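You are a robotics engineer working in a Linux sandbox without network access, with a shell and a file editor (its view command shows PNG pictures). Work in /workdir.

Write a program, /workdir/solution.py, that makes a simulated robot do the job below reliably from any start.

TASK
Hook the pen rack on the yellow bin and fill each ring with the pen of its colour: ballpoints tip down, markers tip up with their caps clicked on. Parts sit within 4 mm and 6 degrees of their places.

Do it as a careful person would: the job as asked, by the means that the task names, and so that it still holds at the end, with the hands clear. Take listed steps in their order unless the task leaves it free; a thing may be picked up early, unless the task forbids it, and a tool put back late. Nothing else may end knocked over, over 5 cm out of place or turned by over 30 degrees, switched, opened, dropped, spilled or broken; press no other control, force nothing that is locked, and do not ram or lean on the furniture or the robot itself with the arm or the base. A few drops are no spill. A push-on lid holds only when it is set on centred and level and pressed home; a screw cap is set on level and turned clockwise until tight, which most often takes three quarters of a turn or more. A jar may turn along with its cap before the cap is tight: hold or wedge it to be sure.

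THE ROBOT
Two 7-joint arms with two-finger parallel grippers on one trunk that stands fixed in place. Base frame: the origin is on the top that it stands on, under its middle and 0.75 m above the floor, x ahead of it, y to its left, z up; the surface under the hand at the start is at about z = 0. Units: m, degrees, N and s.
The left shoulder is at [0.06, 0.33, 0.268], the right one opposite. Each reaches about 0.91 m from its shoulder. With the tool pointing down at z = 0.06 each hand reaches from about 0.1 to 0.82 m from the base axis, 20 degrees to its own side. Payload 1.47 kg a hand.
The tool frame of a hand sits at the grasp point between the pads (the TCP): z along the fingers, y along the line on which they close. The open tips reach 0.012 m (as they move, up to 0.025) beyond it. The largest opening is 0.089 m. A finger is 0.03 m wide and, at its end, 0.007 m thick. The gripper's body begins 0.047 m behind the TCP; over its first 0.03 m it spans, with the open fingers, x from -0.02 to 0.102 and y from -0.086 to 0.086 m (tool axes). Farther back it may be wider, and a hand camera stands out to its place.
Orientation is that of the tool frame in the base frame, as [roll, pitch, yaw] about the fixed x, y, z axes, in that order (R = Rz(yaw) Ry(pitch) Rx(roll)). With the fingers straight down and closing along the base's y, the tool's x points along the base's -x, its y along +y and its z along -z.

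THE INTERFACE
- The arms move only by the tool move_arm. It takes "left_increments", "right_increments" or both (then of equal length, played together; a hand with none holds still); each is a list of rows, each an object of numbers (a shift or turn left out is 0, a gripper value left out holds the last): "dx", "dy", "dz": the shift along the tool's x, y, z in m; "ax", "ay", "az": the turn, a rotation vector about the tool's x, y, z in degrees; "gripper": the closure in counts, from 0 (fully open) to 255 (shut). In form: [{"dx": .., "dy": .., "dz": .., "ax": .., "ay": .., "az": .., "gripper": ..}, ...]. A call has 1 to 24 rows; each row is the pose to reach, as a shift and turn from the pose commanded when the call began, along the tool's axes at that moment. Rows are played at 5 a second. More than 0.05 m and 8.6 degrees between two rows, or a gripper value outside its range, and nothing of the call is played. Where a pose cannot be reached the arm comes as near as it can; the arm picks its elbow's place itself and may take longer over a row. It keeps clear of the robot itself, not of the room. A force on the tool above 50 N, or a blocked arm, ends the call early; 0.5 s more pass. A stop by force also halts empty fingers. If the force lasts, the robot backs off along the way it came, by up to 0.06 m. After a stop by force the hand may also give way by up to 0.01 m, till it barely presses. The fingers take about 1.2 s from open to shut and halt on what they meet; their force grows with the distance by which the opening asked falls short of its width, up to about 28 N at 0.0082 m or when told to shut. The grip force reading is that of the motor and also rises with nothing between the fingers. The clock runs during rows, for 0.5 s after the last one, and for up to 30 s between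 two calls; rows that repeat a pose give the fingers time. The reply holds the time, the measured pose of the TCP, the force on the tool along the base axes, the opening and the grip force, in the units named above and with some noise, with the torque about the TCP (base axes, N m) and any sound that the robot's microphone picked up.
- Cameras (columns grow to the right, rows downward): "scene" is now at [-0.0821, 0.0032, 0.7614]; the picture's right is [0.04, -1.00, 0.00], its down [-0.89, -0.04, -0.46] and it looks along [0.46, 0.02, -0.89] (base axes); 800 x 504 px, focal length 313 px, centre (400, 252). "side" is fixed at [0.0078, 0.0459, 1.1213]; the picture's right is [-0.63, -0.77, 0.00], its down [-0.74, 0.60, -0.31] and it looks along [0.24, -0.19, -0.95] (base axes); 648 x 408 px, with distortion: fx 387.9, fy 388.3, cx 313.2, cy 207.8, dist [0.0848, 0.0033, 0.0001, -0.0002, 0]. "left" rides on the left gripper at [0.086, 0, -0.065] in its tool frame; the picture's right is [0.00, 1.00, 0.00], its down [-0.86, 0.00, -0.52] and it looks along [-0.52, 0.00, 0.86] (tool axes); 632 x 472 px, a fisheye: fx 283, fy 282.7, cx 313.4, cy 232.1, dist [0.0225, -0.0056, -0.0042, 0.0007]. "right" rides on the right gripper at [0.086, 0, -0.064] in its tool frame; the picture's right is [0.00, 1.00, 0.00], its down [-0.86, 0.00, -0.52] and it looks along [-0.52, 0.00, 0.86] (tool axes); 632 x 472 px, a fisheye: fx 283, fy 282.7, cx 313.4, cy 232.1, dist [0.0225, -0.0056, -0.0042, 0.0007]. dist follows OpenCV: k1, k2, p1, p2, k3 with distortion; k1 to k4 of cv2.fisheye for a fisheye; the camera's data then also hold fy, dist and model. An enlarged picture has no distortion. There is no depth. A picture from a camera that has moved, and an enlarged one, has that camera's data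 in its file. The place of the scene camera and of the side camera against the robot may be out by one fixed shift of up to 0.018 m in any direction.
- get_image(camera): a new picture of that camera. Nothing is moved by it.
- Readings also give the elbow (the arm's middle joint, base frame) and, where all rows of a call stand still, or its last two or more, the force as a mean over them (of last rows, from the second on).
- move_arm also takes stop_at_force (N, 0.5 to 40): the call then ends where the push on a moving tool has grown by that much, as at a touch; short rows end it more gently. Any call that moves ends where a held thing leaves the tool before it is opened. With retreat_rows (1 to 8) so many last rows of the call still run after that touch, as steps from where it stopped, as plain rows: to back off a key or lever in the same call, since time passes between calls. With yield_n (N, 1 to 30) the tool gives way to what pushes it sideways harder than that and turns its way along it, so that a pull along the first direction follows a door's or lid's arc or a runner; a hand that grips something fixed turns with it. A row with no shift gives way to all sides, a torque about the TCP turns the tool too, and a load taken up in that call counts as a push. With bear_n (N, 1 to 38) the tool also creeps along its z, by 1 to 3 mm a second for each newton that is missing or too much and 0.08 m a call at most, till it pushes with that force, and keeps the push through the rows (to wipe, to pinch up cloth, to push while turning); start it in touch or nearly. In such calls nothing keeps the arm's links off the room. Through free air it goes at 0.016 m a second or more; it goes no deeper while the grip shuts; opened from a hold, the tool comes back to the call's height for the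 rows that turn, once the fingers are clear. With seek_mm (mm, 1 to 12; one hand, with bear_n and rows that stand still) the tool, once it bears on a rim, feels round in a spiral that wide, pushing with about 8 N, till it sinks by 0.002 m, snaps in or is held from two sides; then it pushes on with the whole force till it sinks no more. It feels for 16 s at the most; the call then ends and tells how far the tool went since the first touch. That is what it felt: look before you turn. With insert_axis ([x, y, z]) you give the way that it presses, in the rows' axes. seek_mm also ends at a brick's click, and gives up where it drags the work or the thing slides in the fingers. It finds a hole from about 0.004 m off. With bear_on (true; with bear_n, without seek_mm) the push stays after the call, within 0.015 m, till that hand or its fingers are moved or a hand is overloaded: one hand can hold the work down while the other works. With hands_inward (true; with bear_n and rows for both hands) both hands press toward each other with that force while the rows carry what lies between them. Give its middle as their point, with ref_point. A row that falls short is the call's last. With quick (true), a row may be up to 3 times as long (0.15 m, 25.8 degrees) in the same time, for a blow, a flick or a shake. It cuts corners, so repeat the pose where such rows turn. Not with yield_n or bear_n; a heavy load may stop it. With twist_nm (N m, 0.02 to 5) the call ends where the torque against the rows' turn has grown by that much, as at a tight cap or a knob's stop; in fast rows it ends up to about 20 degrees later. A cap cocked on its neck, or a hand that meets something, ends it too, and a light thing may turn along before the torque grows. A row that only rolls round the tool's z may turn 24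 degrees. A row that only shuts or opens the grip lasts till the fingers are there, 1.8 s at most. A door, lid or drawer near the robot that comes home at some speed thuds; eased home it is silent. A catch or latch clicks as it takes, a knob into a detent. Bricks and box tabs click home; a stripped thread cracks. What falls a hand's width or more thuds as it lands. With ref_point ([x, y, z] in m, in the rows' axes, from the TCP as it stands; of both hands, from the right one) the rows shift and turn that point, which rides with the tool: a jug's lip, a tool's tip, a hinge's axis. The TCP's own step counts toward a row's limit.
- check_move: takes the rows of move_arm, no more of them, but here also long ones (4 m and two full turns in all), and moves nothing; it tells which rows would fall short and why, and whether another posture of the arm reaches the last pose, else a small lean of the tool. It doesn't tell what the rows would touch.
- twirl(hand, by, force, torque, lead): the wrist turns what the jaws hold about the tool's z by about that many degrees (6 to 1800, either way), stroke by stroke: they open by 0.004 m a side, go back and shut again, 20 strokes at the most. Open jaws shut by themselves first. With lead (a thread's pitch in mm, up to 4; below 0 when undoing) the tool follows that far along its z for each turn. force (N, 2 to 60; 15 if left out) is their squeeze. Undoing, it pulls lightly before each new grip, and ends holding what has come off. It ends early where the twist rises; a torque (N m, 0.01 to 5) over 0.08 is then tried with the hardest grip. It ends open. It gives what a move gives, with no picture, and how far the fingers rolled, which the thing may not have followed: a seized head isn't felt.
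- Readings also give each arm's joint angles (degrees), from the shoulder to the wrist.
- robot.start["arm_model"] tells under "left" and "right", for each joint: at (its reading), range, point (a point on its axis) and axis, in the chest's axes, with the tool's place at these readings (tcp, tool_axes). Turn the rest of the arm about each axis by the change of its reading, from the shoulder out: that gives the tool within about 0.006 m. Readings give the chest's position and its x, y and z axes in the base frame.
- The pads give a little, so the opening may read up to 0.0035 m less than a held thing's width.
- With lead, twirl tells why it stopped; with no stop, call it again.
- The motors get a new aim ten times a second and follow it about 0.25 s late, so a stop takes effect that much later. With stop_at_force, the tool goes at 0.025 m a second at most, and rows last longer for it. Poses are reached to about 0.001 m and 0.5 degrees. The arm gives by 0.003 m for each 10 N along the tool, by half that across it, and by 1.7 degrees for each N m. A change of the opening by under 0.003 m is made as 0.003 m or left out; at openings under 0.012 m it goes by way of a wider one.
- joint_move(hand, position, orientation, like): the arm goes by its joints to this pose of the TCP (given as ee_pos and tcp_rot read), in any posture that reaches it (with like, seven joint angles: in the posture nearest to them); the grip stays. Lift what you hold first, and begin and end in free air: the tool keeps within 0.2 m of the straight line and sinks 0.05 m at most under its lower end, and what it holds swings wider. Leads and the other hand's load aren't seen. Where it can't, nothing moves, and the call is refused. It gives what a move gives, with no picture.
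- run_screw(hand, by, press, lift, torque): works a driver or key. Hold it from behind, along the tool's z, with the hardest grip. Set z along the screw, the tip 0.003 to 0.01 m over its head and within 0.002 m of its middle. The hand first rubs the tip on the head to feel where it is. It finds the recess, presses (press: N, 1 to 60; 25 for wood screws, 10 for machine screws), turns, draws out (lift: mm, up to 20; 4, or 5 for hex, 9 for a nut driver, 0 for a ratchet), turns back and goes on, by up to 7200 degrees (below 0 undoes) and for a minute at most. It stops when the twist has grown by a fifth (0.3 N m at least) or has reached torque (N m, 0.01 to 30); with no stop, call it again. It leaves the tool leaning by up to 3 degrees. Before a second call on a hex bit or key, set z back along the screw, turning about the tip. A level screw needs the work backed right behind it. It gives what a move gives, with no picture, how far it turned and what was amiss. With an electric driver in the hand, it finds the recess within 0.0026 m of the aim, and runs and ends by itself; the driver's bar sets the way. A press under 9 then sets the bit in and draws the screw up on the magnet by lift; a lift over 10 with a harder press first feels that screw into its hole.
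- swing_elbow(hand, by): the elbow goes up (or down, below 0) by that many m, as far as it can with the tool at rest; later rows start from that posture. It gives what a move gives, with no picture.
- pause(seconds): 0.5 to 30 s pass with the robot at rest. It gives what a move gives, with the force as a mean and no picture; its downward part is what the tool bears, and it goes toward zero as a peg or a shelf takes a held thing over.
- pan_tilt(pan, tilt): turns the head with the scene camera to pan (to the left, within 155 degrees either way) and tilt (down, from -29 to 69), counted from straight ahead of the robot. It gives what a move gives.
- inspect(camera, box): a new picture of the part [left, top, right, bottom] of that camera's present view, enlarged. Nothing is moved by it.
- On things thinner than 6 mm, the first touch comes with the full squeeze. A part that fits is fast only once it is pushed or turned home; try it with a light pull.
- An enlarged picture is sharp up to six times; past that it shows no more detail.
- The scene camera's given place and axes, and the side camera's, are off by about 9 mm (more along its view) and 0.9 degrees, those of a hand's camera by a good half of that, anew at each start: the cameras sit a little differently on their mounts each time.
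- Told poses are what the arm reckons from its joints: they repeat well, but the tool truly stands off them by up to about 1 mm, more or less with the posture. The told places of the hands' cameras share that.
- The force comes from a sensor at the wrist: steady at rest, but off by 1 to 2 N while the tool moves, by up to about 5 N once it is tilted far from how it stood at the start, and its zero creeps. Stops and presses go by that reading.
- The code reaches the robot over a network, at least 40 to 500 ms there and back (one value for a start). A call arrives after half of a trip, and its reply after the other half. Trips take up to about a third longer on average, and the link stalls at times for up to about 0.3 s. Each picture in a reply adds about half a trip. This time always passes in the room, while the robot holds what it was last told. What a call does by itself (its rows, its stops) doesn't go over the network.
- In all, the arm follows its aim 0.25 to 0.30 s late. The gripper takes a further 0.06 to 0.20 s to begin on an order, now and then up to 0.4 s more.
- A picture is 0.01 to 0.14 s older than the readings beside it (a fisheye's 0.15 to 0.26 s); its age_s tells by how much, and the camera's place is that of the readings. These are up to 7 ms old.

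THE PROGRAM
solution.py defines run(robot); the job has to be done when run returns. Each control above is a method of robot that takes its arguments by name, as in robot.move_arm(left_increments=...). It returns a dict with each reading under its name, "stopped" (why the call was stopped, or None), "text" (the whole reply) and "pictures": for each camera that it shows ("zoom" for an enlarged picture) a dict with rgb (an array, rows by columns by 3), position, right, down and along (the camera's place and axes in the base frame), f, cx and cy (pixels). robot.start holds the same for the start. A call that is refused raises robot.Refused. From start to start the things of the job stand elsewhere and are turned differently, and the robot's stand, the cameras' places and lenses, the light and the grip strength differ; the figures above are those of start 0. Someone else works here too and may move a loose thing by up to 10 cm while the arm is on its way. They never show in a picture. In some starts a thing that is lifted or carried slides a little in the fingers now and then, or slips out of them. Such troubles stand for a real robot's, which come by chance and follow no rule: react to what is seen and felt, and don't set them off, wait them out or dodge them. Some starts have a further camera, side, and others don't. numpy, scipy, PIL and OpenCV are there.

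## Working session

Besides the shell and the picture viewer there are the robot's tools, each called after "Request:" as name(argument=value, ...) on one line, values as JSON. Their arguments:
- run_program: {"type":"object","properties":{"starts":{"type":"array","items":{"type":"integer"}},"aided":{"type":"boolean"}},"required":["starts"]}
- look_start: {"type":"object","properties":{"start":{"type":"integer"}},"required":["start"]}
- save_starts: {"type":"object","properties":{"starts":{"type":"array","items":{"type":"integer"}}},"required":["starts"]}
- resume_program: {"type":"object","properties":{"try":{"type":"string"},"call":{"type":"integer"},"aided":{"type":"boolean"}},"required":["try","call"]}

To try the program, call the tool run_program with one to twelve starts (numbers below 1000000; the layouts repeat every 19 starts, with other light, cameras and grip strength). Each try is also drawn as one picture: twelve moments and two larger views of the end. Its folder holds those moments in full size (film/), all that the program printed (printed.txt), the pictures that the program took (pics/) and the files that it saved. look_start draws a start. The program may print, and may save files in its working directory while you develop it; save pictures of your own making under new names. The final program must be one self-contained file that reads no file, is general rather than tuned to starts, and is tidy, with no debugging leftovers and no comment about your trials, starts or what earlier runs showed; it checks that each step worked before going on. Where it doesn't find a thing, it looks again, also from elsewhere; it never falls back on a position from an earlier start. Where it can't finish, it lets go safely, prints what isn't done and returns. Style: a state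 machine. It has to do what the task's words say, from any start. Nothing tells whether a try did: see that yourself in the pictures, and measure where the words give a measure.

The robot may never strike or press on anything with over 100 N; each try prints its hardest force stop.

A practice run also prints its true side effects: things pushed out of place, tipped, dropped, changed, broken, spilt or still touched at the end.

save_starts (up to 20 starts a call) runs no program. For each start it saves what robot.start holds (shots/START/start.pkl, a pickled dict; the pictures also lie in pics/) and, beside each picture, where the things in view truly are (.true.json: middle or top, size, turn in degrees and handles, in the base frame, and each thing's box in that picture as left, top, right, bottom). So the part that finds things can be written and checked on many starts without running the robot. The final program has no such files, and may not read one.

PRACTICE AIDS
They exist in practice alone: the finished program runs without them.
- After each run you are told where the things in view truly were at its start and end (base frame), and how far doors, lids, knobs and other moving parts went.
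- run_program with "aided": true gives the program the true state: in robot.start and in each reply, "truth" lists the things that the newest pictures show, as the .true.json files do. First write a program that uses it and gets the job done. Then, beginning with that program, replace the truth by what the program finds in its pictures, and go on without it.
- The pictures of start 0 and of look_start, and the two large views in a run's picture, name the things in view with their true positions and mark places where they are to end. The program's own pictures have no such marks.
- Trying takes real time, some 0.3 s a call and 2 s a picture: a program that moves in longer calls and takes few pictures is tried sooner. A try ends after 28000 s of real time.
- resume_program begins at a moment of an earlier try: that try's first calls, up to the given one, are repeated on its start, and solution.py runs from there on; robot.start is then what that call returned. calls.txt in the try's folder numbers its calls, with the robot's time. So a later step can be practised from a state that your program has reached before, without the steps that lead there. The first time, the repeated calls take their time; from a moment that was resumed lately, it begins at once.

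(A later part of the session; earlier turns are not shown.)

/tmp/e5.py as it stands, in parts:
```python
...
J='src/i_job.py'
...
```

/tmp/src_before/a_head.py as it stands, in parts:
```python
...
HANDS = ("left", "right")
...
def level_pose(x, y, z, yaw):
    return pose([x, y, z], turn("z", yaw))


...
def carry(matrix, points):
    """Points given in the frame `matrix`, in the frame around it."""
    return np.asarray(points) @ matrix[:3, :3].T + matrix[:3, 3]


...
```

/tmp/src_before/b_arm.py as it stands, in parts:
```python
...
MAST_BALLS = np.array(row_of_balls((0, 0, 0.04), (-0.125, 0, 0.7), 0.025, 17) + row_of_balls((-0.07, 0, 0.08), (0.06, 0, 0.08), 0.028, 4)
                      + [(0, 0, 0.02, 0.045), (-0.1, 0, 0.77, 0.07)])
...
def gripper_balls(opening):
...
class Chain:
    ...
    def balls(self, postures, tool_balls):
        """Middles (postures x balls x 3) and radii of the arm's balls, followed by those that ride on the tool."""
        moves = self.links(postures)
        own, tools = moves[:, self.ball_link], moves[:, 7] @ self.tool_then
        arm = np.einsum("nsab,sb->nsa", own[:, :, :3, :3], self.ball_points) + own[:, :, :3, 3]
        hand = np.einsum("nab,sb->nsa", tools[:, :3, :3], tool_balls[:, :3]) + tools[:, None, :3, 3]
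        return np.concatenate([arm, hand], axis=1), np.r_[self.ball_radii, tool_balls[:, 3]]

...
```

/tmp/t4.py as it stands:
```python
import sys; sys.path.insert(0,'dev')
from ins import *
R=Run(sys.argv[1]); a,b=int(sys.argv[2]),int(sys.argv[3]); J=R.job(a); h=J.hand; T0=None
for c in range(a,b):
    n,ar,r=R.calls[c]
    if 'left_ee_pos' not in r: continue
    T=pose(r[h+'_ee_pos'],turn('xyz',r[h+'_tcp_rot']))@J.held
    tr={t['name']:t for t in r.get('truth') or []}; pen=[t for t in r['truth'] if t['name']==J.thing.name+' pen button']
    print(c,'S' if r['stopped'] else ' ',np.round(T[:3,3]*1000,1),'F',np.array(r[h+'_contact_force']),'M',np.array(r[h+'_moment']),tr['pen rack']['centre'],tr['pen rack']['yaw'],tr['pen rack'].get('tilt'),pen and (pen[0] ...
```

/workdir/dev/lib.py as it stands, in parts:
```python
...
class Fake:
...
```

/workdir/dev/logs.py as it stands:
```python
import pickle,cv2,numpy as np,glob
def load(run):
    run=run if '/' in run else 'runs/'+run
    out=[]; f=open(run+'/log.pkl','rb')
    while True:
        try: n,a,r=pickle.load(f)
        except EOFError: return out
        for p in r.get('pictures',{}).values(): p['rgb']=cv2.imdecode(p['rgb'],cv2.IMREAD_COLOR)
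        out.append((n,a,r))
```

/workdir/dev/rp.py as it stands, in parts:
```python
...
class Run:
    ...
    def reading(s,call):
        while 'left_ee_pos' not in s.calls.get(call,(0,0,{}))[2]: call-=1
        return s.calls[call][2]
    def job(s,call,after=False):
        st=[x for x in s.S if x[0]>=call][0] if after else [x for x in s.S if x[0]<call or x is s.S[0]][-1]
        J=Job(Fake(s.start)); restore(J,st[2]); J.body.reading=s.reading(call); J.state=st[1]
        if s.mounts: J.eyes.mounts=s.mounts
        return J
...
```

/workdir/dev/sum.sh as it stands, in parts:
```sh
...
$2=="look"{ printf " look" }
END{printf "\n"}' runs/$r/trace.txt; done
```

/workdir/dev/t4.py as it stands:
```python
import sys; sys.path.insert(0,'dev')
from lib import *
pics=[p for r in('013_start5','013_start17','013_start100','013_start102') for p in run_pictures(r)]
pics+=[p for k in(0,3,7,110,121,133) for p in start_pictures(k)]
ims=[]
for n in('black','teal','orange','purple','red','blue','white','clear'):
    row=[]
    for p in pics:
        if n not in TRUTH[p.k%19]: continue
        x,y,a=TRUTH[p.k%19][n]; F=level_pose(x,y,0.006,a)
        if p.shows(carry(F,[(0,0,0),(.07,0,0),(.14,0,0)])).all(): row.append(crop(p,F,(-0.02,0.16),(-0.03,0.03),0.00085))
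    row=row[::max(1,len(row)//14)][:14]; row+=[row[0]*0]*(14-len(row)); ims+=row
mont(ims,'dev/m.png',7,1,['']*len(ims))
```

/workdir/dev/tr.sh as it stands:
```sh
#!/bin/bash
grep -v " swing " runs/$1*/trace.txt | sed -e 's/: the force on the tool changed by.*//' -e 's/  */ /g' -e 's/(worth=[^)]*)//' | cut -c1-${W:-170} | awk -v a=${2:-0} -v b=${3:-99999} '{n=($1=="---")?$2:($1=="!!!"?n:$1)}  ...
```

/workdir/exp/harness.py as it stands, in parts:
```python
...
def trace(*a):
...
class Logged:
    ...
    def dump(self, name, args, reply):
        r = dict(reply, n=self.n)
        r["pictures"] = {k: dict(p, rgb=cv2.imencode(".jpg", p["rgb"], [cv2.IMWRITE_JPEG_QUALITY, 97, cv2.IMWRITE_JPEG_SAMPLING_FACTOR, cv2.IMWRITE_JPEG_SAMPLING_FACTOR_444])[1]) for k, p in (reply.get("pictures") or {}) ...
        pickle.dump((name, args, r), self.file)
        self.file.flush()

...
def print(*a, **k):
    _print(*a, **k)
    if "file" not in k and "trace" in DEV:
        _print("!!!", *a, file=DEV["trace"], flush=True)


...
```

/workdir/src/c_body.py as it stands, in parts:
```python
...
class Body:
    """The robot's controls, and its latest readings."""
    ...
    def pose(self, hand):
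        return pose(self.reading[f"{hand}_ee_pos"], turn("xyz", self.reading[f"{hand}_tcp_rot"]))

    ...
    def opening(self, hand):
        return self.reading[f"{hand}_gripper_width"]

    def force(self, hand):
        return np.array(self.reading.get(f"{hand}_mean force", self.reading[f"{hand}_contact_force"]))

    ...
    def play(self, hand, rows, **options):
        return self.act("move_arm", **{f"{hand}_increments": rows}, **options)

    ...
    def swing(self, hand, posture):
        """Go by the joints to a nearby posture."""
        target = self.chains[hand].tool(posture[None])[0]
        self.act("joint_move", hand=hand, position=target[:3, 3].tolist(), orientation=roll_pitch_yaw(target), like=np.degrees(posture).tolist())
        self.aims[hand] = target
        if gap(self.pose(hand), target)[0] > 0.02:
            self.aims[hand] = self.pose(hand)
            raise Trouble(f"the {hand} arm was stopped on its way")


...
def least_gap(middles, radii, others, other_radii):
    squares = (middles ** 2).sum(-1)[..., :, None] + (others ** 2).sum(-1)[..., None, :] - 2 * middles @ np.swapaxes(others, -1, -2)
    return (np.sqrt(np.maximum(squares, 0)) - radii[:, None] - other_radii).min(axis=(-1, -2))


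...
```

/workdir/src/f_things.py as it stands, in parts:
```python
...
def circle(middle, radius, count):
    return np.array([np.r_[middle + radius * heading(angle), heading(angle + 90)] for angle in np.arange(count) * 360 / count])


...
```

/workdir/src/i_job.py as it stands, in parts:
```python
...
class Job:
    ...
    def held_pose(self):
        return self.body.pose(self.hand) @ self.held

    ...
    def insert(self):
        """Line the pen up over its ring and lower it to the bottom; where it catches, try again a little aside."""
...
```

```bash
cd /workdir; cat > /tmp/a3.py <<'E'
import sys; sys.path.insert(0,'/workdir/dev')
from rp import *
R=Run('035_start212')
for c in (361,362,363,369,370):
    n,a,r=R.calls[c]; print(c,n,len(a.get('right_increments',[])),a.get('right_increments',[{}])[-1] and {k:round(v,4) for k,v in a['right_increments'][-1].items()}); print('  ',r['right_ee_pos'],r['right_tcp_rot'],r['right_joint angles'],r['right_contact_force'],r['right_gripper_width'])
print(R.calls[363][2]['text'][:700])
print(R.calls[72][2])
E
timeout 200 python3 /tmp/a3.py
```

```text
361 move_arm 3 {'dx': 0.0205, 'dy': -0.0001, 'dz': 0.0777, 'ax': -0.106, 'ay': -0.1836, 'az': -0.2836}
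   [0.4104, -0.1061, 0.2261] [179.1, -73.4, 106.3] [-26.8, 5.0, 27.2, 133.9, 66.4, 85.7, -139.6] [-1.9, -0.8, 0.7] 0.0104
362 move_arm 2 {'dx': 0.0065, 'dy': -0.0, 'dz': 0.0294, 'ax': 0.0, 'ay': 0.0, 'az': 0.0}
   [0.4021, -0.0774, 0.2247] [179.1, -73.5, 106.3] [-24.3, 4.0, 29.2, 135.5, 70.0, 82.9, -139.3] [-2.0, -0.9, 1.0] 0.0104
363 move_arm 1 {'dx': -0.0269, 'dy': -0.0001, 'dz': 0.0079, 'ax': 0.0, 'ay': 0.0, 'az': 0.0}
   [0.4029, -0.0762, 0.2026] [178.3, -74.5, 107.3] [-23.8, 8.3, 29.2, 135.4, 69.8, 80.8, -142.6] [-3.8, -0.3, 19.7] 0.0104
369 move_arm 2 {'dx': 0.0053, 'dy': -0.0, 'dz': 0.0296, 'ax': 0.0, 'ay': 0.0, 'az': 0.0}
   [0.3973, -0.0788, 0.2199] [178.6, -76.0, 91.6] [-22.1, -6.2, 26.7, 148.5, 86.6, 78.5, -142.4] [-2.1, -0.7, 0.8] 0.0104
370 move_arm 1 {'dx': -0.0272, 'dy': -0.0002, 'dz': 0.0068, 'ax': 0.0, 'ay': 0.0, 'az': 0.0}
   [0.398, -0.0778, 0.2004] [177.6, -77.2, 92.7] [-22.0, -1.2, 26.8, 148.2, 87.0, 77.3, -146.8] [-5.1, -1.2, 22.5] 0.0108
time: 514.1
left_ee_pos: [-0.1236, 0.6394, 0.4197]
left_tcp_rot: [179.8, 0.0, 30.9]
left_contact_force: [0.4, 0.4, -0.1]
left_moment: [-0.06, 0.07, -0.03]
left_gripper_width: 0.0888
left_grip_force: 0.0
left_joint angles: [-74.8, -25.4, -32.8, 104.8, -13.5, 96.9, -75.7]
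left_elbow: [0.0101, 0.255, 0.5521]
right_ee_pos: [0.4029, -0.0762, 0.2026]
right_tcp_rot: [178.3, -74.5, 107.3]
right_contact_force: [-3.8, -0.3, 19.7]
right_moment: [0.26, 0.1, -0.24]
right_gripper_width: 0.0104
right_grip_force: 27.6
right_joint angles: [-23.8, 8.3, 29.2, 135.4, 69.8, 80.8, -142.6]
right_elbow: [0.15, -0.3421, 0.5509]
right joints allow a turn about the tool's z of: [310.0, -30.0]
chest position: [0.0, 0.0
{'refused': 'it found no way there; nothing moved', 'n': 72, 'pictures': {}}
```

```bash
cd /workdir; cat > /tmp/a4.py <<'E'
import sys,glob; sys.path.insert(0,'/workdir/dev')
from rp import *
rows=[]
for d in sorted(glob.glob('runs/03[2345]_start*')):
    if 'refused' not in open(d+'/trace.txt').read(): continue
    R=Run(os.path.basename(d))
    for c,(n,a,r) in R.calls.items():
        if n=='joint_move' and 'refused' in r:
            rd=R.reading(c); h=a['hand']; rows.append((R.name,c,h,rd[h+'_joint angles'],a['like'],rd[HANDS[h=='left']+'_joint angles'],a['position'],rd[h+'_ee_pos'],r['refused'][:40]))
pickle.dump(rows,open('/tmp/ref.pkl','wb'))
last=None
for n,c,h,q0,q1,qo,p,p0,t in rows:
    if last==(n,c-1) and np.abs(np.subtract(q0,lq)).max()<1 and np.abs(np.subtract(q1,lq1)).max()<1: last=(n,c); continue
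    last=(n,c); lq=q0; lq1=q1
    print(n[-3:],c,h[0],np.round(q0).astype(int),np.round(q1).astype(int),np.round(p0,2),np.round(p,2),t[:14])
E
timeout 500 python3 /tmp/a4.py
```

```text
rt9 199 l [ 66  10 -40  75  22 119 -22] [ 95   9 -90 111  48 107 -83] [0.37 0.05 0.42] [0.38 0.1  0.31] it found no wa
198 74 l [  61   33 -123  143 -100  -27  -18] [  64   23 -114  130  -66    7  -45] [0.39 0.64 0.23] [0.47 0.73 0.33] it found no wa
204 77 l [ -53  -22   78  121 -112  -41   96] [-54 -11  69 113 -83 -20  68] [ 0.39 -0.05  0.27] [ 0.57 -0.    0.44] it found no wa
204 80 l [-48  -9  65 114 -83 -18  66] [-55  -1  61 105 -53   0  39] [ 0.57 -0.    0.44] [0.7  0.21 0.53] it found no wa
204 430 r [  -9  -20   45  128 -106  -32  -88] [ -3 -20  24 128 -75  -6 -99] [0.32 0.1  0.33] [ 0.52 -0.03  0.44] it found no wa
195 289 l [ 83 -22 -34 142 115 -33 -14] [ 80 -14 -44 130  78  -4  12] [0.43 0.15 0.24] [0.57 0.09 0.35] it found no wa
195 365 l [  3 -32 -50 146 121 -32 -78] [-16 -25 -45 143  81   0 -56] [0.22 0.68 0.19] [0.25 0.79 0.27] it found no wa
202 380 l [ 54  11  16 108 -15  32 -94] [  44    1   20  104  -12   15 -102] [ 0.29 -0.26  0.28] [ 0.35 -0.27  0.48] it found no wa
206 395 r [ 125   19 -139  115  -67  -23 -123] [ 129    5 -138  111  -43   11 -124] [ 0.63 -0.26  0.57] [ 0.69 -0.4   0.47] it found no wa
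209 152 r [  79   16 -120  135   41  104  -28] [ 59   0 -84 140  45  93 -80] [ 0.34 -0.36  0.22] [ 0.35 -0.27  0.19] it found no wa
209 282 l [ 75 -29 -48 144 116 -27 -39] [ 75 -14 -48 134  80   3 -35] [0.47 0.26 0.21] [0.57 0.13 0.29] it found no wa
210 228 r [ -61  -34   62  129 -104  -32   12] [-42 -23  57 121 -67   4  16] [ 0.52 -0.12  0.29] [ 0.6  -0.08  0.45] it found no wa
210 230 r [-55 -32  61 124 -86 -18  17] [-42 -23  57 121 -67   4  16] [ 0.57 -0.09  0.39] [ 0.6  -0.08  0.45] it found no wa
212 68 r [ 62  15  35 115 -44 102 147] [ 61  31  45 106 -65 123 149] [0.2  0.03 0.21] [0.21 0.07 0.24] it found no wa
212 72 r [ 63  25  40 109 -58 115 148] [ 61  31  45 106 -65 123 149] [0.21 0.05 0.23] [0.21 0.07 0.24] it found no wa
212 74 r [ 62  19  40 106 -57 118 140] [ 52  38  58 105 -70 131 152] [0.21 0.05 0.29] [0.21 0.07 0.24] it found no wa
212 76 r [ 62  19  40 106 -57 118 140] [ 59  25  46 106 -61 123 144] [0.21 0.05 0.29] [0.21 0.06 0.27] it found no wa
212 77 r [ 62  19  40 106 -57 118 140] [ 55  35  54 106 -68 128 151] [0.21 0.05 0.29] [0.21 0.07 0.24] it found no wa
212 79 r [ 62  19  40 106 -57 118 140] [ 60  24  45 106 -61 122 144] [0.21 0.05 0.29] [0.21 0.06 0.27] it found no wa
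212 80 r [ 62  19  40 106 -57 118 140] [ 54  36  54 106 -69 128 151] [0.21 0.05 0.29] [0.21 0.07 0.24] it found no wa
212 82 r [ 62  19  40 106 -57 118 140] [ 60  24  45 106 -61 122 144] [0.21 0.05 0.29] [0.21 0.06 0.27] it found no wa
213 70 r [ 59  26  29 110 -45 120 122] [ 67  38  39 104 -71 132 151] [ 0.26 -0.04  0.21] [0.22 0.07 0.24] it found no wa
213 71 r [ 59  26  29 110 -45 120 122] [ 63  32  34 107 -58 126 136] [ 0.26 -0.04  0.21] [0.25 0.01 0.22] it found no wa
213 72 r [ 59  26  29 110 -45 120 122] [ 61  29  31 108 -52 123 129] [ 0.26 -0.04  0.21] [ 0.25 -0.02  0.22] it found no wa
213 74 r [ 58  20  29 108 -46 125 114] [ 58  34  45 107 -55 133 131] [ 0.26 -0.04  0.28] [0.21 0.   0.23] it found no wa
213 76 r [ 58  20  29 108 -46 125 114] [ 58  27  37 107 -50 129 123] [ 0.26 -0.04  0.28] [ 0.23 -0.02  0.25] it found no wa
214 69 l [ -89  -42   22  142 -104  -28  -21] [-54 -41 -14 136 -69   4 -51] [0.38 0.62 0.4 ] [0.26 0.74 0.57] it found no wa
214 70 l [ -89  -42   22  142 -104  -28  -21] [-71 -41   4 139 -86 -12 -36] [0.38 0.62 0.4 ] [0.34 0.67 0.53] it found no wa
214 107 l [  40   12 -116  139   47   82   -2] [  56  -32 -119  129   45   92 -137] [0.28 0.58 0.16] [0.37 0.51 0.23] it found no wa
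214 297 l [ 84 -31 -18 145 139 -24   4] [ 80 -19 -21 135 101   4  29] [0.3  0.03 0.26] [ 0.38 -0.09  0.34] it found no wa
215 111 l [107 -32 -53 145 115 -41 -32] [ 83 -25 -42 143  81 -13 -63] [0.39 0.14 0.19] [0.5  0.1  0.29] it found no wa
215 114 l [ 85 -25 -43 143  81 -14 -63] [ 56 -15 -29 140  50  17 -95] [0.5  0.1  0.29] [0.52 0.1  0.27] it found no wa
217 68 l [  6 -30 -29 142 106 -19  69] [-26  -7  -8 129  81  27   0] [0.41 0.62 0.31] [0.55 0.6  0.32] it found no wa
217 69 l [  6 -30 -29 142 106 -19  69] [-10 -19 -18 135  93   4  35] [0.41 0.62 0.31] [0.49 0.63 0.35] it found no wa
217 119 l [-129   31   87  124   97   -9  -32] [-119   22   79  118   86   22  -78] [0.41 0.78 0.22] [0.54 0.72 0.31] it found no wa
218 357 r [-60  10 132 135  -9  61   2] [-33   1  89 122  24  88 -26] [0.19 0.02 0.16] [0.17 0.   0.21] it found no wa
222 446 r [ -15  -56   51  138 -113  -47  -80] [ -26  -51   52  138  -78  -15 -102] [0.23 0.04 0.28] [0.42 0.03 0.4 ] it found no wa
227 155 r [108 -29 -35 131  80 -25 -55] [ 85  -9 -19 118  52   5 -43] [0.39 0.07 0.45] [0.36 0.2  0.46] it found no wa
```

```bash
cd /workdir; grep -H "left the tool" runs/*/trace.txt | sed -e 's/stopped stopped//' -e 's/: the held.*//' | cut -c6-70; ls runs | wc -l; for d in runs/*; do [ -f $d/trace.txt ] && echo -n "$(basename $d | sed 's/_start/:/'):$(grep -c ' lift ' $d/trace.txt) "; done
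```

```text
028_start4/trace.txt:    60  in row 5 (left hand)
035_start212/trace.txt:    231  (right hand)
035_start212/trace.txt:    398  in row 1 (right hand)
035_start214/trace.txt:    555  in row 4 (right hand)
035_start214/trace.txt:    558  in row 3 (right hand)
035_start214/trace.txt:    561  in row 4 (right hand)
68
017:1:0 018:1:0 019:2:0 020:2:0 021:2:0 022:2:0 023:2:0 024:1:2 025:1:10 026:7:1 026:8:1 027:7:11 027:8:10 028:3:4 028:4:7 029:3:0 030:4:11 030:9:11 031:100:0 031:101:0 031:102:0 031:103:0 031:104:0 031:105:0 031:106:0 031:107:0 031:108:0 031:109:0 032:8:13 032:9:13 033:198:12 033:201:11 033:204:11 033:207:12 034:194:11 034:195:12 034:200:12 034:202:11 034:206:12 034:209:12 035:210:11 035:211:11 035:212:12 035:213:11 035:214:11 035:215:13 035:216:11 035:217:13 035:218:13 035:222:11 035:224:11 035:227:12 
```

```bash
cd /workdir; cat > /tmp/a5.py <<'E'
import sys,glob; sys.path.insert(0,'/workdir/dev')
from rp import *
acc=[];ref=[]
for d in sorted(glob.glob('runs/03[345]_start*')):
    R=Run(os.path.basename(d)); B=Body(Fake(R.start))
    for c,(n,a,r) in R.calls.items():
        if n=='joint_move':
            h=a['hand']; ch=B.chains[h]; ok='refused' not in r
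            q=np.radians(r[h+'_joint angles'] if ok else a['like']); rd=R.reading(c)
            m,rad=ch.balls(q[None],gripper_balls(rd[h+'_gripper_width'])); link=np.r_[ch.ball_link,np.full(len(rad)-len(ch.ball_link),7)]
            g=lambda i,o: float(least_gap(m[:,i],rad[i],m[:,o],rad[o])[0])
            fx=float(least_gap(m[:,link>1],rad[link>1],MAST_BALLS[:,:3],MAST_BALLS[:,3])[0])
            (acc if ok else ref).append((R.k,c,np.degrees(q[4]),np.degrees(q[5]),np.degrees(q[6]),g(link==5,link==7)*1000,g(link==4,link==7)*1000,g(link==3,link>=6)*1000,fx*1000))
acc=np.array(acc);ref=np.array(ref); np.set_printoptions(suppress=True,linewidth=200)
pickle.dump((acc,ref),open('/tmp/accref.pkl','wb'))
print('accepted, highest j6'); print(np.round(acc[np.argsort(-acc[:,3])[:10]]).astype(int))
print('accepted, nearest mast'); print(np.round(acc[np.argsort(acc[:,8])[:10]]).astype(int))
print('refused j6>100'); print(np.round(ref[ref[:,3]>100]).astype(int)[::2])
E
timeout 550 python3 /tmp/a5.py
```

```text
accepted, highest j6
[[ 210  405  132  158 -133   27   55  181  138]
 [ 215   89  -47  147  106   34   88  133  187]
 [ 212  580  104  147 -153   27   52  183  156]
 [ 194  429  117  147 -143   34   65  200  149]
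 [ 210  404  119  147 -103   34   95  204  167]
 [ 224  157  -39  146  133   34   82  142  144]
 [ 210  423  106  144 -122   34  105  204  165]
 [ 210  403  110  141  -71   34  114  225  172]
 [ 212  601   74  141 -130   34  102  193  172]
 [ 204  438  110  140 -148   34   77  208  156]]
accepted, nearest mast
[[ 200  103  -58   64  -92   34  233  257   19]
 [ 212   71  -58  115  148   34  145  226   21]
 [ 212   70  -51  109  147   34  163  241   24]
 [ 212   83  -63  120  148   34  132  217   24]
 [ 212   67  -44  102  147   34  181  257   24]
 [ 209  340  128  -64 -116   34  125  185   25]
 [ 201   85  -41  118  125   34  169  241   26]
 [ 227  408 -122  -49    0   34  152  196   28]
 [ 216  117  -64   56  -94   34  236  257   32]
 [ 209  139   41  100  -23   34  200  242   33]]
refused j6>100
[[212  68 -65 123 149  34 122 208  27]
 [212  72 -65 123 149  34 122 208  27]
 [212  75 -70 131 152  34  99 190  35]
 [212  77 -68 128 151  34 107 197  32]
 [212  79 -61 122 144  34 133 216  25]
 [212  81 -69 128 151  34 106 196  33]
 [213  70 -71 132 151  34  97 189  31]
 [213  72 -52 123 129  34 149 227  75]
 [213  75 -55 133 131  34 119 195  39]]
```

```bash
cd /workdir; W=150 dev/tr.sh 035_start213 286 343 | grep -v stopped; timeout 100 python3 /tmp/t4.py 035_start213 294 338 | cut -c1-170
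```

```text
--- 288 t=417 real=621 insert red right
 290 rack <[380. -26. 114.] rv[ 0. 0. -89.6] yaw-89.6> 0.7305 0.8980
 290 hold <[0.2 0.2 0. ] rv[-0. 0. 0.1] yaw0.1> [0.6845 0.6275 0.6244]
 295 rack <[380.4 -25.6 114. ] rv[ 0. 0. -89.5] yaw-89.5> 0.9355 0.7000
 298 depth [0. 0.] [-0.0001 -0.0003 0.0159]
 301 depth [0.0013 0. ] [0.001 0.001 0.0157]
 304 depth [-0.0013 0. ] [ 0.0018 -0.0011 0.0154]
 307 depth [0.0026 0. ] [0. 0.0015 0.0158]
 310 depth [ 0. -0.0013] [ 0.0025 -0.0008 0.0156]
 313 depth [0. 0.0013] [-0.0002 -0.0005 0.0157]
 316 depth [-0.0013 0.0013] [ 0.0006 -0.0018 0.0156]
 319 depth [-0.0013 -0.0013] [ 0.0023 -0.0011 0.0155]
 322 depth [-0.0026 0. ] [ 0.0023 -0.0022 0.0159]
!!! red: it did not go into its ring
--- 322 t=455 real=677 recover red right
--- 323 t=457 real=679 bring red right
 323 deliveries [(cost=0.6567 hand=right choice=285.4525) (cost=1.1597 hand=right choice=285.4525) (cost=1.8016 hand=right choice=300.4525)]
 323 route 0.0300 1
--- 324 t=459 real=682 insert red right
 326 rack <[378.4 -24.1 114. ] rv[ -0. -0. -90.8] yaw-90.8> 0.7515 0.7494
 326 hold <[ 0.1 0. -0.1] rv[ 0. 0. -0.] yaw-0.0> [0.7246 0.6780 0.6893]
 331 rack <[378.8 -23.8 114. ] rv[ -0. -0. -90.7] yaw-90.7> 0.8072 0.8889
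 334 depth [0. 0.] [-0.0005 -0.0001 0.0155]
 337 depth [0.0013 0. ] [-0.0005 0.0002 0.0401]
--- 337 t=475 real=704 let_go red right
--- 342 t=481 real=710 check red right
294   [327.8 -56.8 121.6] F [-0.4 -0.5  0.4] M [-0.07 -0.09 -0.07] [0.381, -0.016, 0.106] -90.0 0 ([0.328, -0.056, 0.256], array([0., 0.]))
296   [329.6 -57.6 118.8] F [-0.4 -0.3  0.3] M [-0.07 -0.08 -0.05] [0.381, -0.016, 0.106] -90.0 0 ([0.329, -0.057, 0.253], array([0., 0.]))
297   [327.1 -56.8 118.7] F [-0.4 -0.4  0.2] M [-0.05 -0.07 -0.06] [0.381, -0.016, 0.106] -90.0 0 ([0.327, -0.056, 0.253], array([0., 0.]))
298 S [328.2 -56.2  97.8] F [-0.3 -0.4  0.3] M [-0.06 -0.08 -0.05] [0.381, -0.016, 0.106] -90.0 0 ([0.328, -0.056, 0.232], array([0., 0.]))
299   [326.5 -56.4 106. ] F [-0.4 -0.5  0.2] M [-0.05 -0.07 -0.07] [0.381, -0.016, 0.106] -90.0 0 ([0.326, -0.056, 0.24], array([0., 0.]))
300   [326.8 -57.4 105.9] F [-0.3 -0.3  0.1] M [-0.03 -0.06 -0.04] [0.381, -0.016, 0.106] -90.0 0 ([0.327, -0.057, 0.24], array([0., 0.]))
301 S [327.  -57.4  98. ] F [-0.4 -0.2  1.3] M [-0.03 -0.06 -0.07] [0.381, -0.016, 0.106] -90.0 0 ([0.327, -0.057, 0.232], array([0., 0.]))
302   [327.2 -57.5 106.3] F [-0.3 -0.3  0.2] M [-0.04 -0.07 -0.03] [0.381, -0.016, 0.106] -90.0 0 ([0.327, -0.057, 0.24], array([0., 0.]))
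303   [326.2 -55.1 106. ] F [-0.3 -0.3  0.2] M [-0.04 -0.07 -0.03] [0.381, -0.016, 0.106] -90.0 0 ([0.326, -0.055, 0.24], array([0., 0.]))
304 S [326.2 -55.3  98.3] F [-0.3 -0.7  1.4] M [-0.05 -0.07 -0.07] [0.38, -0.016, 0.106] -90.0 0 ([0.326, -0.055, 0.232], array([0., 0.]))
305   [326.4 -55.2 106.3] F [-0.4 -0.2  0.1] M [-0.04 -0.06 -0.04] [0.38, -0.016, 0.106] -90.0 0 ([0.326, -0.055, 0.24], array([0., 0.]))
306   [328.4 -57.9 105.9] F [-0.5 -0.3  0.1] M [-0.04 -0.07 -0.07] [0.38, -0.016, 0.106] -90.0 0 ([0.328, -0.058, 0.24], array([0., 0.]))
307 S [328.  -57.9  97.9] F [-0.3 -0.3  0.2] M [-0.05 -0.08 -0.05] [0.38, -0.016, 0.106] -90.0 0 ([0.328, -0.057, 0.232], array([0., 0.]))
308   [328.1 -57.7 105.7] F [-0.4 -0.4  0.1] M [-0.04 -0.07 -0.06] [0.38, -0.016, 0.106] -90.0 0 ([0.328, -0.057, 0.24], array([0., 0.]))
309   [325.6 -56.  105.7] F [-0.4 -0.3  0. ] M [-0.03 -0.06 -0.06] [0.38, -0.016, 0.106] -90.0 0 ([0.326, -0.055, 0.24], array([0., 0.]))
310 S [325.5 -55.6  98.1] F [-0.1 -0.2  1. ] M [-0.03 -0.07 -0.04] [0.38, -0.016, 0.106] -90.0 0 ([0.325, -0.055, 0.232], array([0., 0.]))
311   [325.6 -56.5 105.8] F [-0.3 -0.4  0.2] M [-0.04 -0.07 -0.05] [0.38, -0.016, 0.106] -90.0 0 ([0.325, -0.056, 0.24], array([0., 0.]))
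312   [328.1 -56.3 105.5] F [-0.5 -0.4  0.2] M [-0.05 -0.07 -0.07] [0.38, -0.016, 0.106] -90.0 0 ([0.328, -0.056, 0.24], array([0., 0.]))
313 S [328.2 -55.9  98. ] F [-0.3 -0.4  1.3] M [-0.04 -0.07 -0.04] [0.38, -0.016, 0.106] -90.0 0 ([0.328, -0.055, 0.232], array([0., 0.]))
314   [328.5 -55.8 106.1] F [-0.4 -0.3  0.1] M [-0.03 -0.06 -0.06] [0.38, -0.016, 0.106] -90.0 0 ([0.328, -0.055, 0.24], array([0., 0.]))
315   [327.3 -54.8 105.9] F [-0.3 -0.5  0. ] M [-0.02 -0.06 -0.05] [0.38, -0.016, 0.106] -90.0 0 ([0.327, -0.054, 0.24], array([0., 0.]))
316 S [327.4 -54.6  98.1] F [-0.3 -0.4  1.2] M [-0.02 -0.06 -0.05] [0.38, -0.016, 0.106] -90.0 0 ([0.327, -0.054, 0.232], array([0., 0.]))
317   [327.4 -54.7 105.8] F [-0.3 -0.3  0.2] M [-0.06 -0.07 -0.04] [0.38, -0.016, 0.106] -90.0 0 ([0.327, -0.054, 0.24], array([0., 0.]))
318   [325.4 -54.8 105.7] F [-0.4 -0.4  0. ] M [-0.03 -0.06 -0.07] [0.38, -0.016, 0.106] -90.0 0 ([0.325, -0.054, 0.24], array([0., 0.]))
319 S [325.8 -55.4  98.2] F [-0.1 -0.3  1.1] M [-0.03 -0.08 -0.05] [0.38, -0.015, 0.106] -90.0 0 ([0.325, -0.055, 0.232], array([0., 0.]))
320   [325.6 -55.4 106. ] F [ 0.  -0.7  0.2] M [-0.04 -0.06 -0.04] [0.38, -0.015, 0.106] -90.0 0 ([0.325, -0.055, 0.24], array([0., 0.]))
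321   [325.5 -54.4 106.2] F [-0.3 -0.6  0. ] M [-0.02 -0.06 -0.06] [0.38, -0.015, 0.106] -90.0 0 ([0.325, -0.054, 0.24], array([0., 0.]))
322 S [325.7 -54.2  97.8] F [-0.4 -0.2  0.1] M [-0.03 -0.06 -0.05] [0.379, -0.015, 0.106] -91.0 0 ([0.325, -0.054, 0.232], array([0., 0.]))
323   [324.5 -53.7 162.6] F [-0.3 -0.6  0.1] M [-0.04 -0.06 -0.06] [0.379, -0.015, 0.106] -91.0 0 ([0.325, -0.053, 0.297], array([0., 0.]))
324   [ 358.3 -162.3  153.4] F [-0.1 -0.2  0. ] M [-0.01 -0.03  0.  ] [0.379, -0.015, 0.106] -91.0 0 ([0.358, -0.161, 0.288], array([ 0.6, -0.6]))
325   [ 358.3 -162.3  153.4] F [-0.3 -0.3 -0.1] M [-0.01 -0.03 -0.03] [0.379, -0.015, 0.106] -91.0 0 ([0.358, -0.161, 0.287], array([ 0.6, -0.6]))
327   [333.7 -82.8 151.2] F [ 0.1 -0.3  0.1] M [-0.02 -0.05  0.02] [0.379, -0.015, 0.106] -91.0 0 ([0.333, -0.082, 0.285], array([ 0.6, -0.6]))
328   [325.9 -54.6 149.5] F [ 0.  -0.3 -0.1] M [ 0.   -0.04  0.  ] [0.379, -0.015, 0.106] -91.0 0 ([0.325, -0.053, 0.284], array([0.6, 0. ]))
329   [325.6 -53.6 121.6] F [-0.2 -0.2 -0.1] M [-0.01 -0.03 -0.02] [0.379, -0.015, 0.106] -91.0 0 ([0.325, -0.053, 0.256], array([0.6, 0. ]))
330   [326.1 -53.7 121.4] F [-0.3 -0.3 -0.1] M [-0.01 -0.04 -0.05] [0.379, -0.015, 0.106] -91.0 0 ([0.325, -0.053, 0.255], array([ 0.6, -0.6]))
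332   [326.1 -55.  118.8] F [-0.2 -0.5  0. ] M [-0.01 -0.04 -0.03] [0.379, -0.015, 0.106] -91.0 0 ([0.326, -0.054, 0.253], array([0.6, 0. ]))
333   [325.9 -53.7 118.7] F [-0.1 -0.4  0. ] M [-0.02 -0.04 -0.01] [0.379, -0.015, 0.106] -91.0 0 ([0.326, -0.053, 0.253], array([0.6, 0. ]))
334 S [326.3 -53.4  98.1] F [-0.1 -0.1  1.2] M [ 0.03 -0.04 -0.01] [0.379, -0.015, 0.106] -91.0 0 ([0.326, -0.053, 0.232], array([0.6, 0. ]))
335   [326.3 -53.8 106. ] F [-0.2 -0.3 -0.1] M [ 0.   -0.04 -0.04] [0.379, -0.015, 0.106] -91.0 0 ([0.326, -0.053, 0.24], array([ 0.6, -0.6]))
336   [326.3 -53.8 106. ] F [-0.4 -0.3 -0.1] M [ 0.01 -0.04 -0.06] [0.379, -0.015, 0.106] -91.0 0 ([0.326, -0.053, 0.24], array([0.6, 0. ]))
337 S [326.3 -53.7  73.6] F [ 0.  -0.4  1. ] M [ 0.02 -0.04 -0.01] [0.379, -0.015, 0.106] -91.0 0 ([0.326, -0.053, 0.207], array([0.6, 0. ]))
```

```bash
cd /workdir; ls exp; sed -n 296,300p runs/035_start213/calls.txt | cut -c1-150; cat > exp/s1.py <<'E'

def EXPERIMENT(job):
    body, hand = job.body, job.hand
    body.aims[hand] = body.pose(hand)
    def show(tag, r=None):
        print(tag, np.round(job.held_pose()[:3, 3] * 1000, 1), body.force(hand), body.opening(hand), body.reading["time"])
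    show("before")
    down = (-body.pose(hand)[2, :3]).tolist()
    r = body.play(hand, [{}] * 2, bear_n=8, seek_mm=2, insert_axis=down)
    show("after"); print(r["stopped"]); print([k for k in r if not k.startswith(("left", "right", "chest"))]); print(r["text"][-700:])
    print([(t["centre"], t["yaw"]) for t in r["truth"] if t["name"] == "pen rack"])
E
python3 dev/build.py --resume 035_start213 288 insert --exp exp/s1.py
```

```text
common.py
e1.py
e2.py
e3.py
e4.py
e5.py
e6.py
e7.py
e_ball.py
e_first.py
e_rel.py
harness.py
lib0.py
296 432.1 s move_arm
297 433.1 s move_arm
298 434.7 s move_arm
299 435.5 s move_arm
300 436.7 s move_arm
resume at 288 insert
```

Request:
resume_program(try="035_start213", call=298, aided=true)

```text
start 213: the program ran to its end; ended at 429 s after 1 calls; force stops 0; side effects: red pen is still touched; picture: runs/036_start213/film.png
truly, at the start (base frame, m): pen rack middle [0.448, 0.149, 0.038], turned 117.0 degrees; permanent marker middle [0.242, 0.104, 0.009], turned 17.0 degrees; chart marker middle [0.27, -0.243, 0.008], turned -175.0 degrees; chart marker middle [0.257, -0.285, 0.008], turned -179.0 degrees; chart marker middle [0.204, 0.3, 0.009], turned -91.0 degrees; ballpoint pen middle [0.303, 0.232, 0.005], turned -171.0 degrees; ballpoint pen middle [0.2, -0.078, 0.005], turned -179.0 degrees; ballpoint pen middle [0.456, 0.308, 0.005], turned -87.0 degrees; ballpoint pen middle [0.241, -0.129, 0.005], turned 1.0 degrees; marker cap middle [0.474, -0.267, 0.021], turned 60.0 degrees; parts bin middle [0.381, -0.086, 0.055], turned -89.0 degrees; clear pen button middle [0.244, -0.199, 0.005], slid to -0.0 (shut 0.0, open 0.005); cable box lid middle [0.506, -0.1, -0.001], turned to -0.0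 degrees (shut 0.0, open 105.0); marker cap middle [0.258, 0.052, 0.01], turned 17.0 degrees; jack carrier middle [0.33, -0.38, 0.023], turned -90.0 degrees; mains module middle [0.41, -0.38, 0.023], turned -90.0 degrees
truly, at the end (base frame, m): pen rack middle [0.378, -0.015, 0.106], turned -90.0 degrees; permanent marker middle [0.326, 0.005, 0.14], turned 59.0 degrees; chart marker middle [0.36, 0.005, 0.14], turned -120.0 degrees; chart marker middle [0.397, 0.004, 0.14], turned -90.0 degrees; chart marker middle [0.431, 0.005, 0.14], turned 78.0 degrees; ballpoint pen middle [0.327, -0.056, 0.137], turned 120.0 degrees; ballpoint pen middle [0.2, -0.078, 0.005], turned -179.0 degrees; ballpoint pen middle [0.456, 0.308, 0.005], turned -87.0 degrees; ballpoint pen middle [0.241, -0.129, 0.005], turned 1.0 degrees; marker cap middle [0.36, 0.005, 0.194], turned 153.0 degrees; marker cap middle [0.397, 0.004, 0.194], turned 35.0 degrees; red pen button middle [0.326, -0.057, 0.207], slid to -0.0 (shut 0.0, open 0.005); marker cap middle [0.325, 0.005, 0.194], turned 59.0 degrees; parts bin middle [0.379, -0.081, 0.055], turned -90.0 degrees; marker cap middle [0.431, 0.005, 0.194], turned 78.0 degrees; white pen button middle [0.198, -0.008, 0.005], slid to -0.0 (shut 0.0, open 0.005)
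truly, parts that move: clear pen button slides from 0 (shut) to 5 (open) mm: -0 at the start, -0 to -0 on the way, -0 at the end; cable box lid turns from 0 (shut) to 105 (open) degrees: -0 at the start, -0 to -0 on the way, -0 at the end; blue pen button slides from 0 (shut) to 5 (open) mm: -0 at the start, -0 to -0 on the way, -0 at the end; white pen button slides from 0 (shut) to 5 (open) mm: -0 at the start, -0 to -0 on the way, -0 at the end; red pen button slides from 0 (shut) to 5 (open) mm: -0 at the start, -0 to -0 on the way, -0 at the end
before [325.5 -54.9  97.1] [-0.4 -0.6  1.4] 0.0104 424.0
after [325.1 -56.3  72.3] [-0.26 -0.99  3.78] 0.0104 428.9
stopped in row 2 (right hand): it sank and bears again, or is held from two sides; the commanded pose is now the measured one
['stopped', 'text', 'time', 'the right tool went since the first touch', 'head pan, tilt', 'stopped in row 2 (right hand)', 'truth', 'pictures']
right_tcp_rot: [-0.3, -89.5, -59.5]
right_contact_force: [-0.6, -0.5, 1.2]
right_mean force: [-0.26, -0.99, 3.78]
right_moment: [-0.05, -0.06, -0.07]
right_gripper_width: 0.0104
right_grip_force: 28.4
right_joint angles: [123.6, -54.3, -118.5, 135.0, 36.8, 66.0, -139.2]
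right_elbow: [0.2379, -0.515, 0.4191]
right joints allow a turn about the tool's z of: [330.0, -90.0]
the right tool went since the first touch: [0.0002, -0.0018, -0.0247]
chest position: [0.0001, 0.0001, 0.268]
chest axes: [[1.0, 0.0, 0.0], [0.0, 1.0, 0.0], [0.0, 0.0, 1.0]]
head pan, tilt: [5.5, 59.4]
stopped in row 2 (right hand): it sank and bears again, or is held from two sides; the commanded pose is now the measured one
[([0.378, -0.015, 0.106], -90.0)]
sim 429 s, real 7 s, calls 289
```

```bash
cd /workdir; cat > /tmp/a6.py <<'E'
import sys,glob; sys.path.insert(0,'/workdir/dev')
from rp import *
ims=[]; seen={}
for d in ['035_start212','035_start214','035_start210','035_start218','035_start224','033_start207','035_start217','035_start222']:
    R=Run(d); J=R.job(40); c=J.table.centre; im=np.full((300,300,3),255,np.uint8)
    px=lambda p:(int(150-(p[1]-c[1])*170),int(150-(p[0]-c[0])*170))
    for r in (0.5,0.65): cv2.circle(im,(150,150),int(r*170),(200,200,200),1)
    T={}
    for n,a,r in R.L[:45]:
        for t in r.get('truth') or []: T[(t['name'],round(t['centre'][0],1),round(t['centre'][1],1))]=t
    for t in T.values():
        s=t.get('size'); 
        if s is None: continue
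        top=t['centre'][2]+s[2]/2
        if top>0.05 and not t.get('tilt',0)>45:
            seen[t['name']]=(s,round(top,3))
            F=level_pose(*t['centre'],t.get('yaw',0)); q=[px(carry(F,[a*s[0]/2,b*s[1]/2,0])) for a,b in((1,1),(1,-1),(-1,-1),(-1,1))]
            cv2.polylines(im,[np.array(q)],True,(255,0,0),1)
    for p in J.tall: cv2.circle(im,px(p),1,(0,0,255),-1)
    cv2.circle(im,px([0,0]),4,(0,0,0),-1); cv2.putText(im,d[-3:],(3,14),0,0.5,(0,0,0),1); ims.append(im)
cv2.imwrite('/tmp/a.png',np.vstack([np.hstack(ims[:4]),np.hstack(ims[4:])])); print(seen)
E
timeout 500 python3 /tmp/a6.py
```

```text
{'pen rack': ([0.117, 0.166, 0.076], 0.204), 'parts bin': ([0.238, 0.162, 0.11], 0.11), 'pen bin leaflet': ([0.42, 0.193, 0.265], 0.266), 'outlet panel leaflet': ([0.42, 0.193, 0.265], 0.266), 'pen pot': ([0.08, 0.08, 0.098], 0.098), 'outlet chassis': ([0.374, 0.092, 0.054], 0.054)}
```

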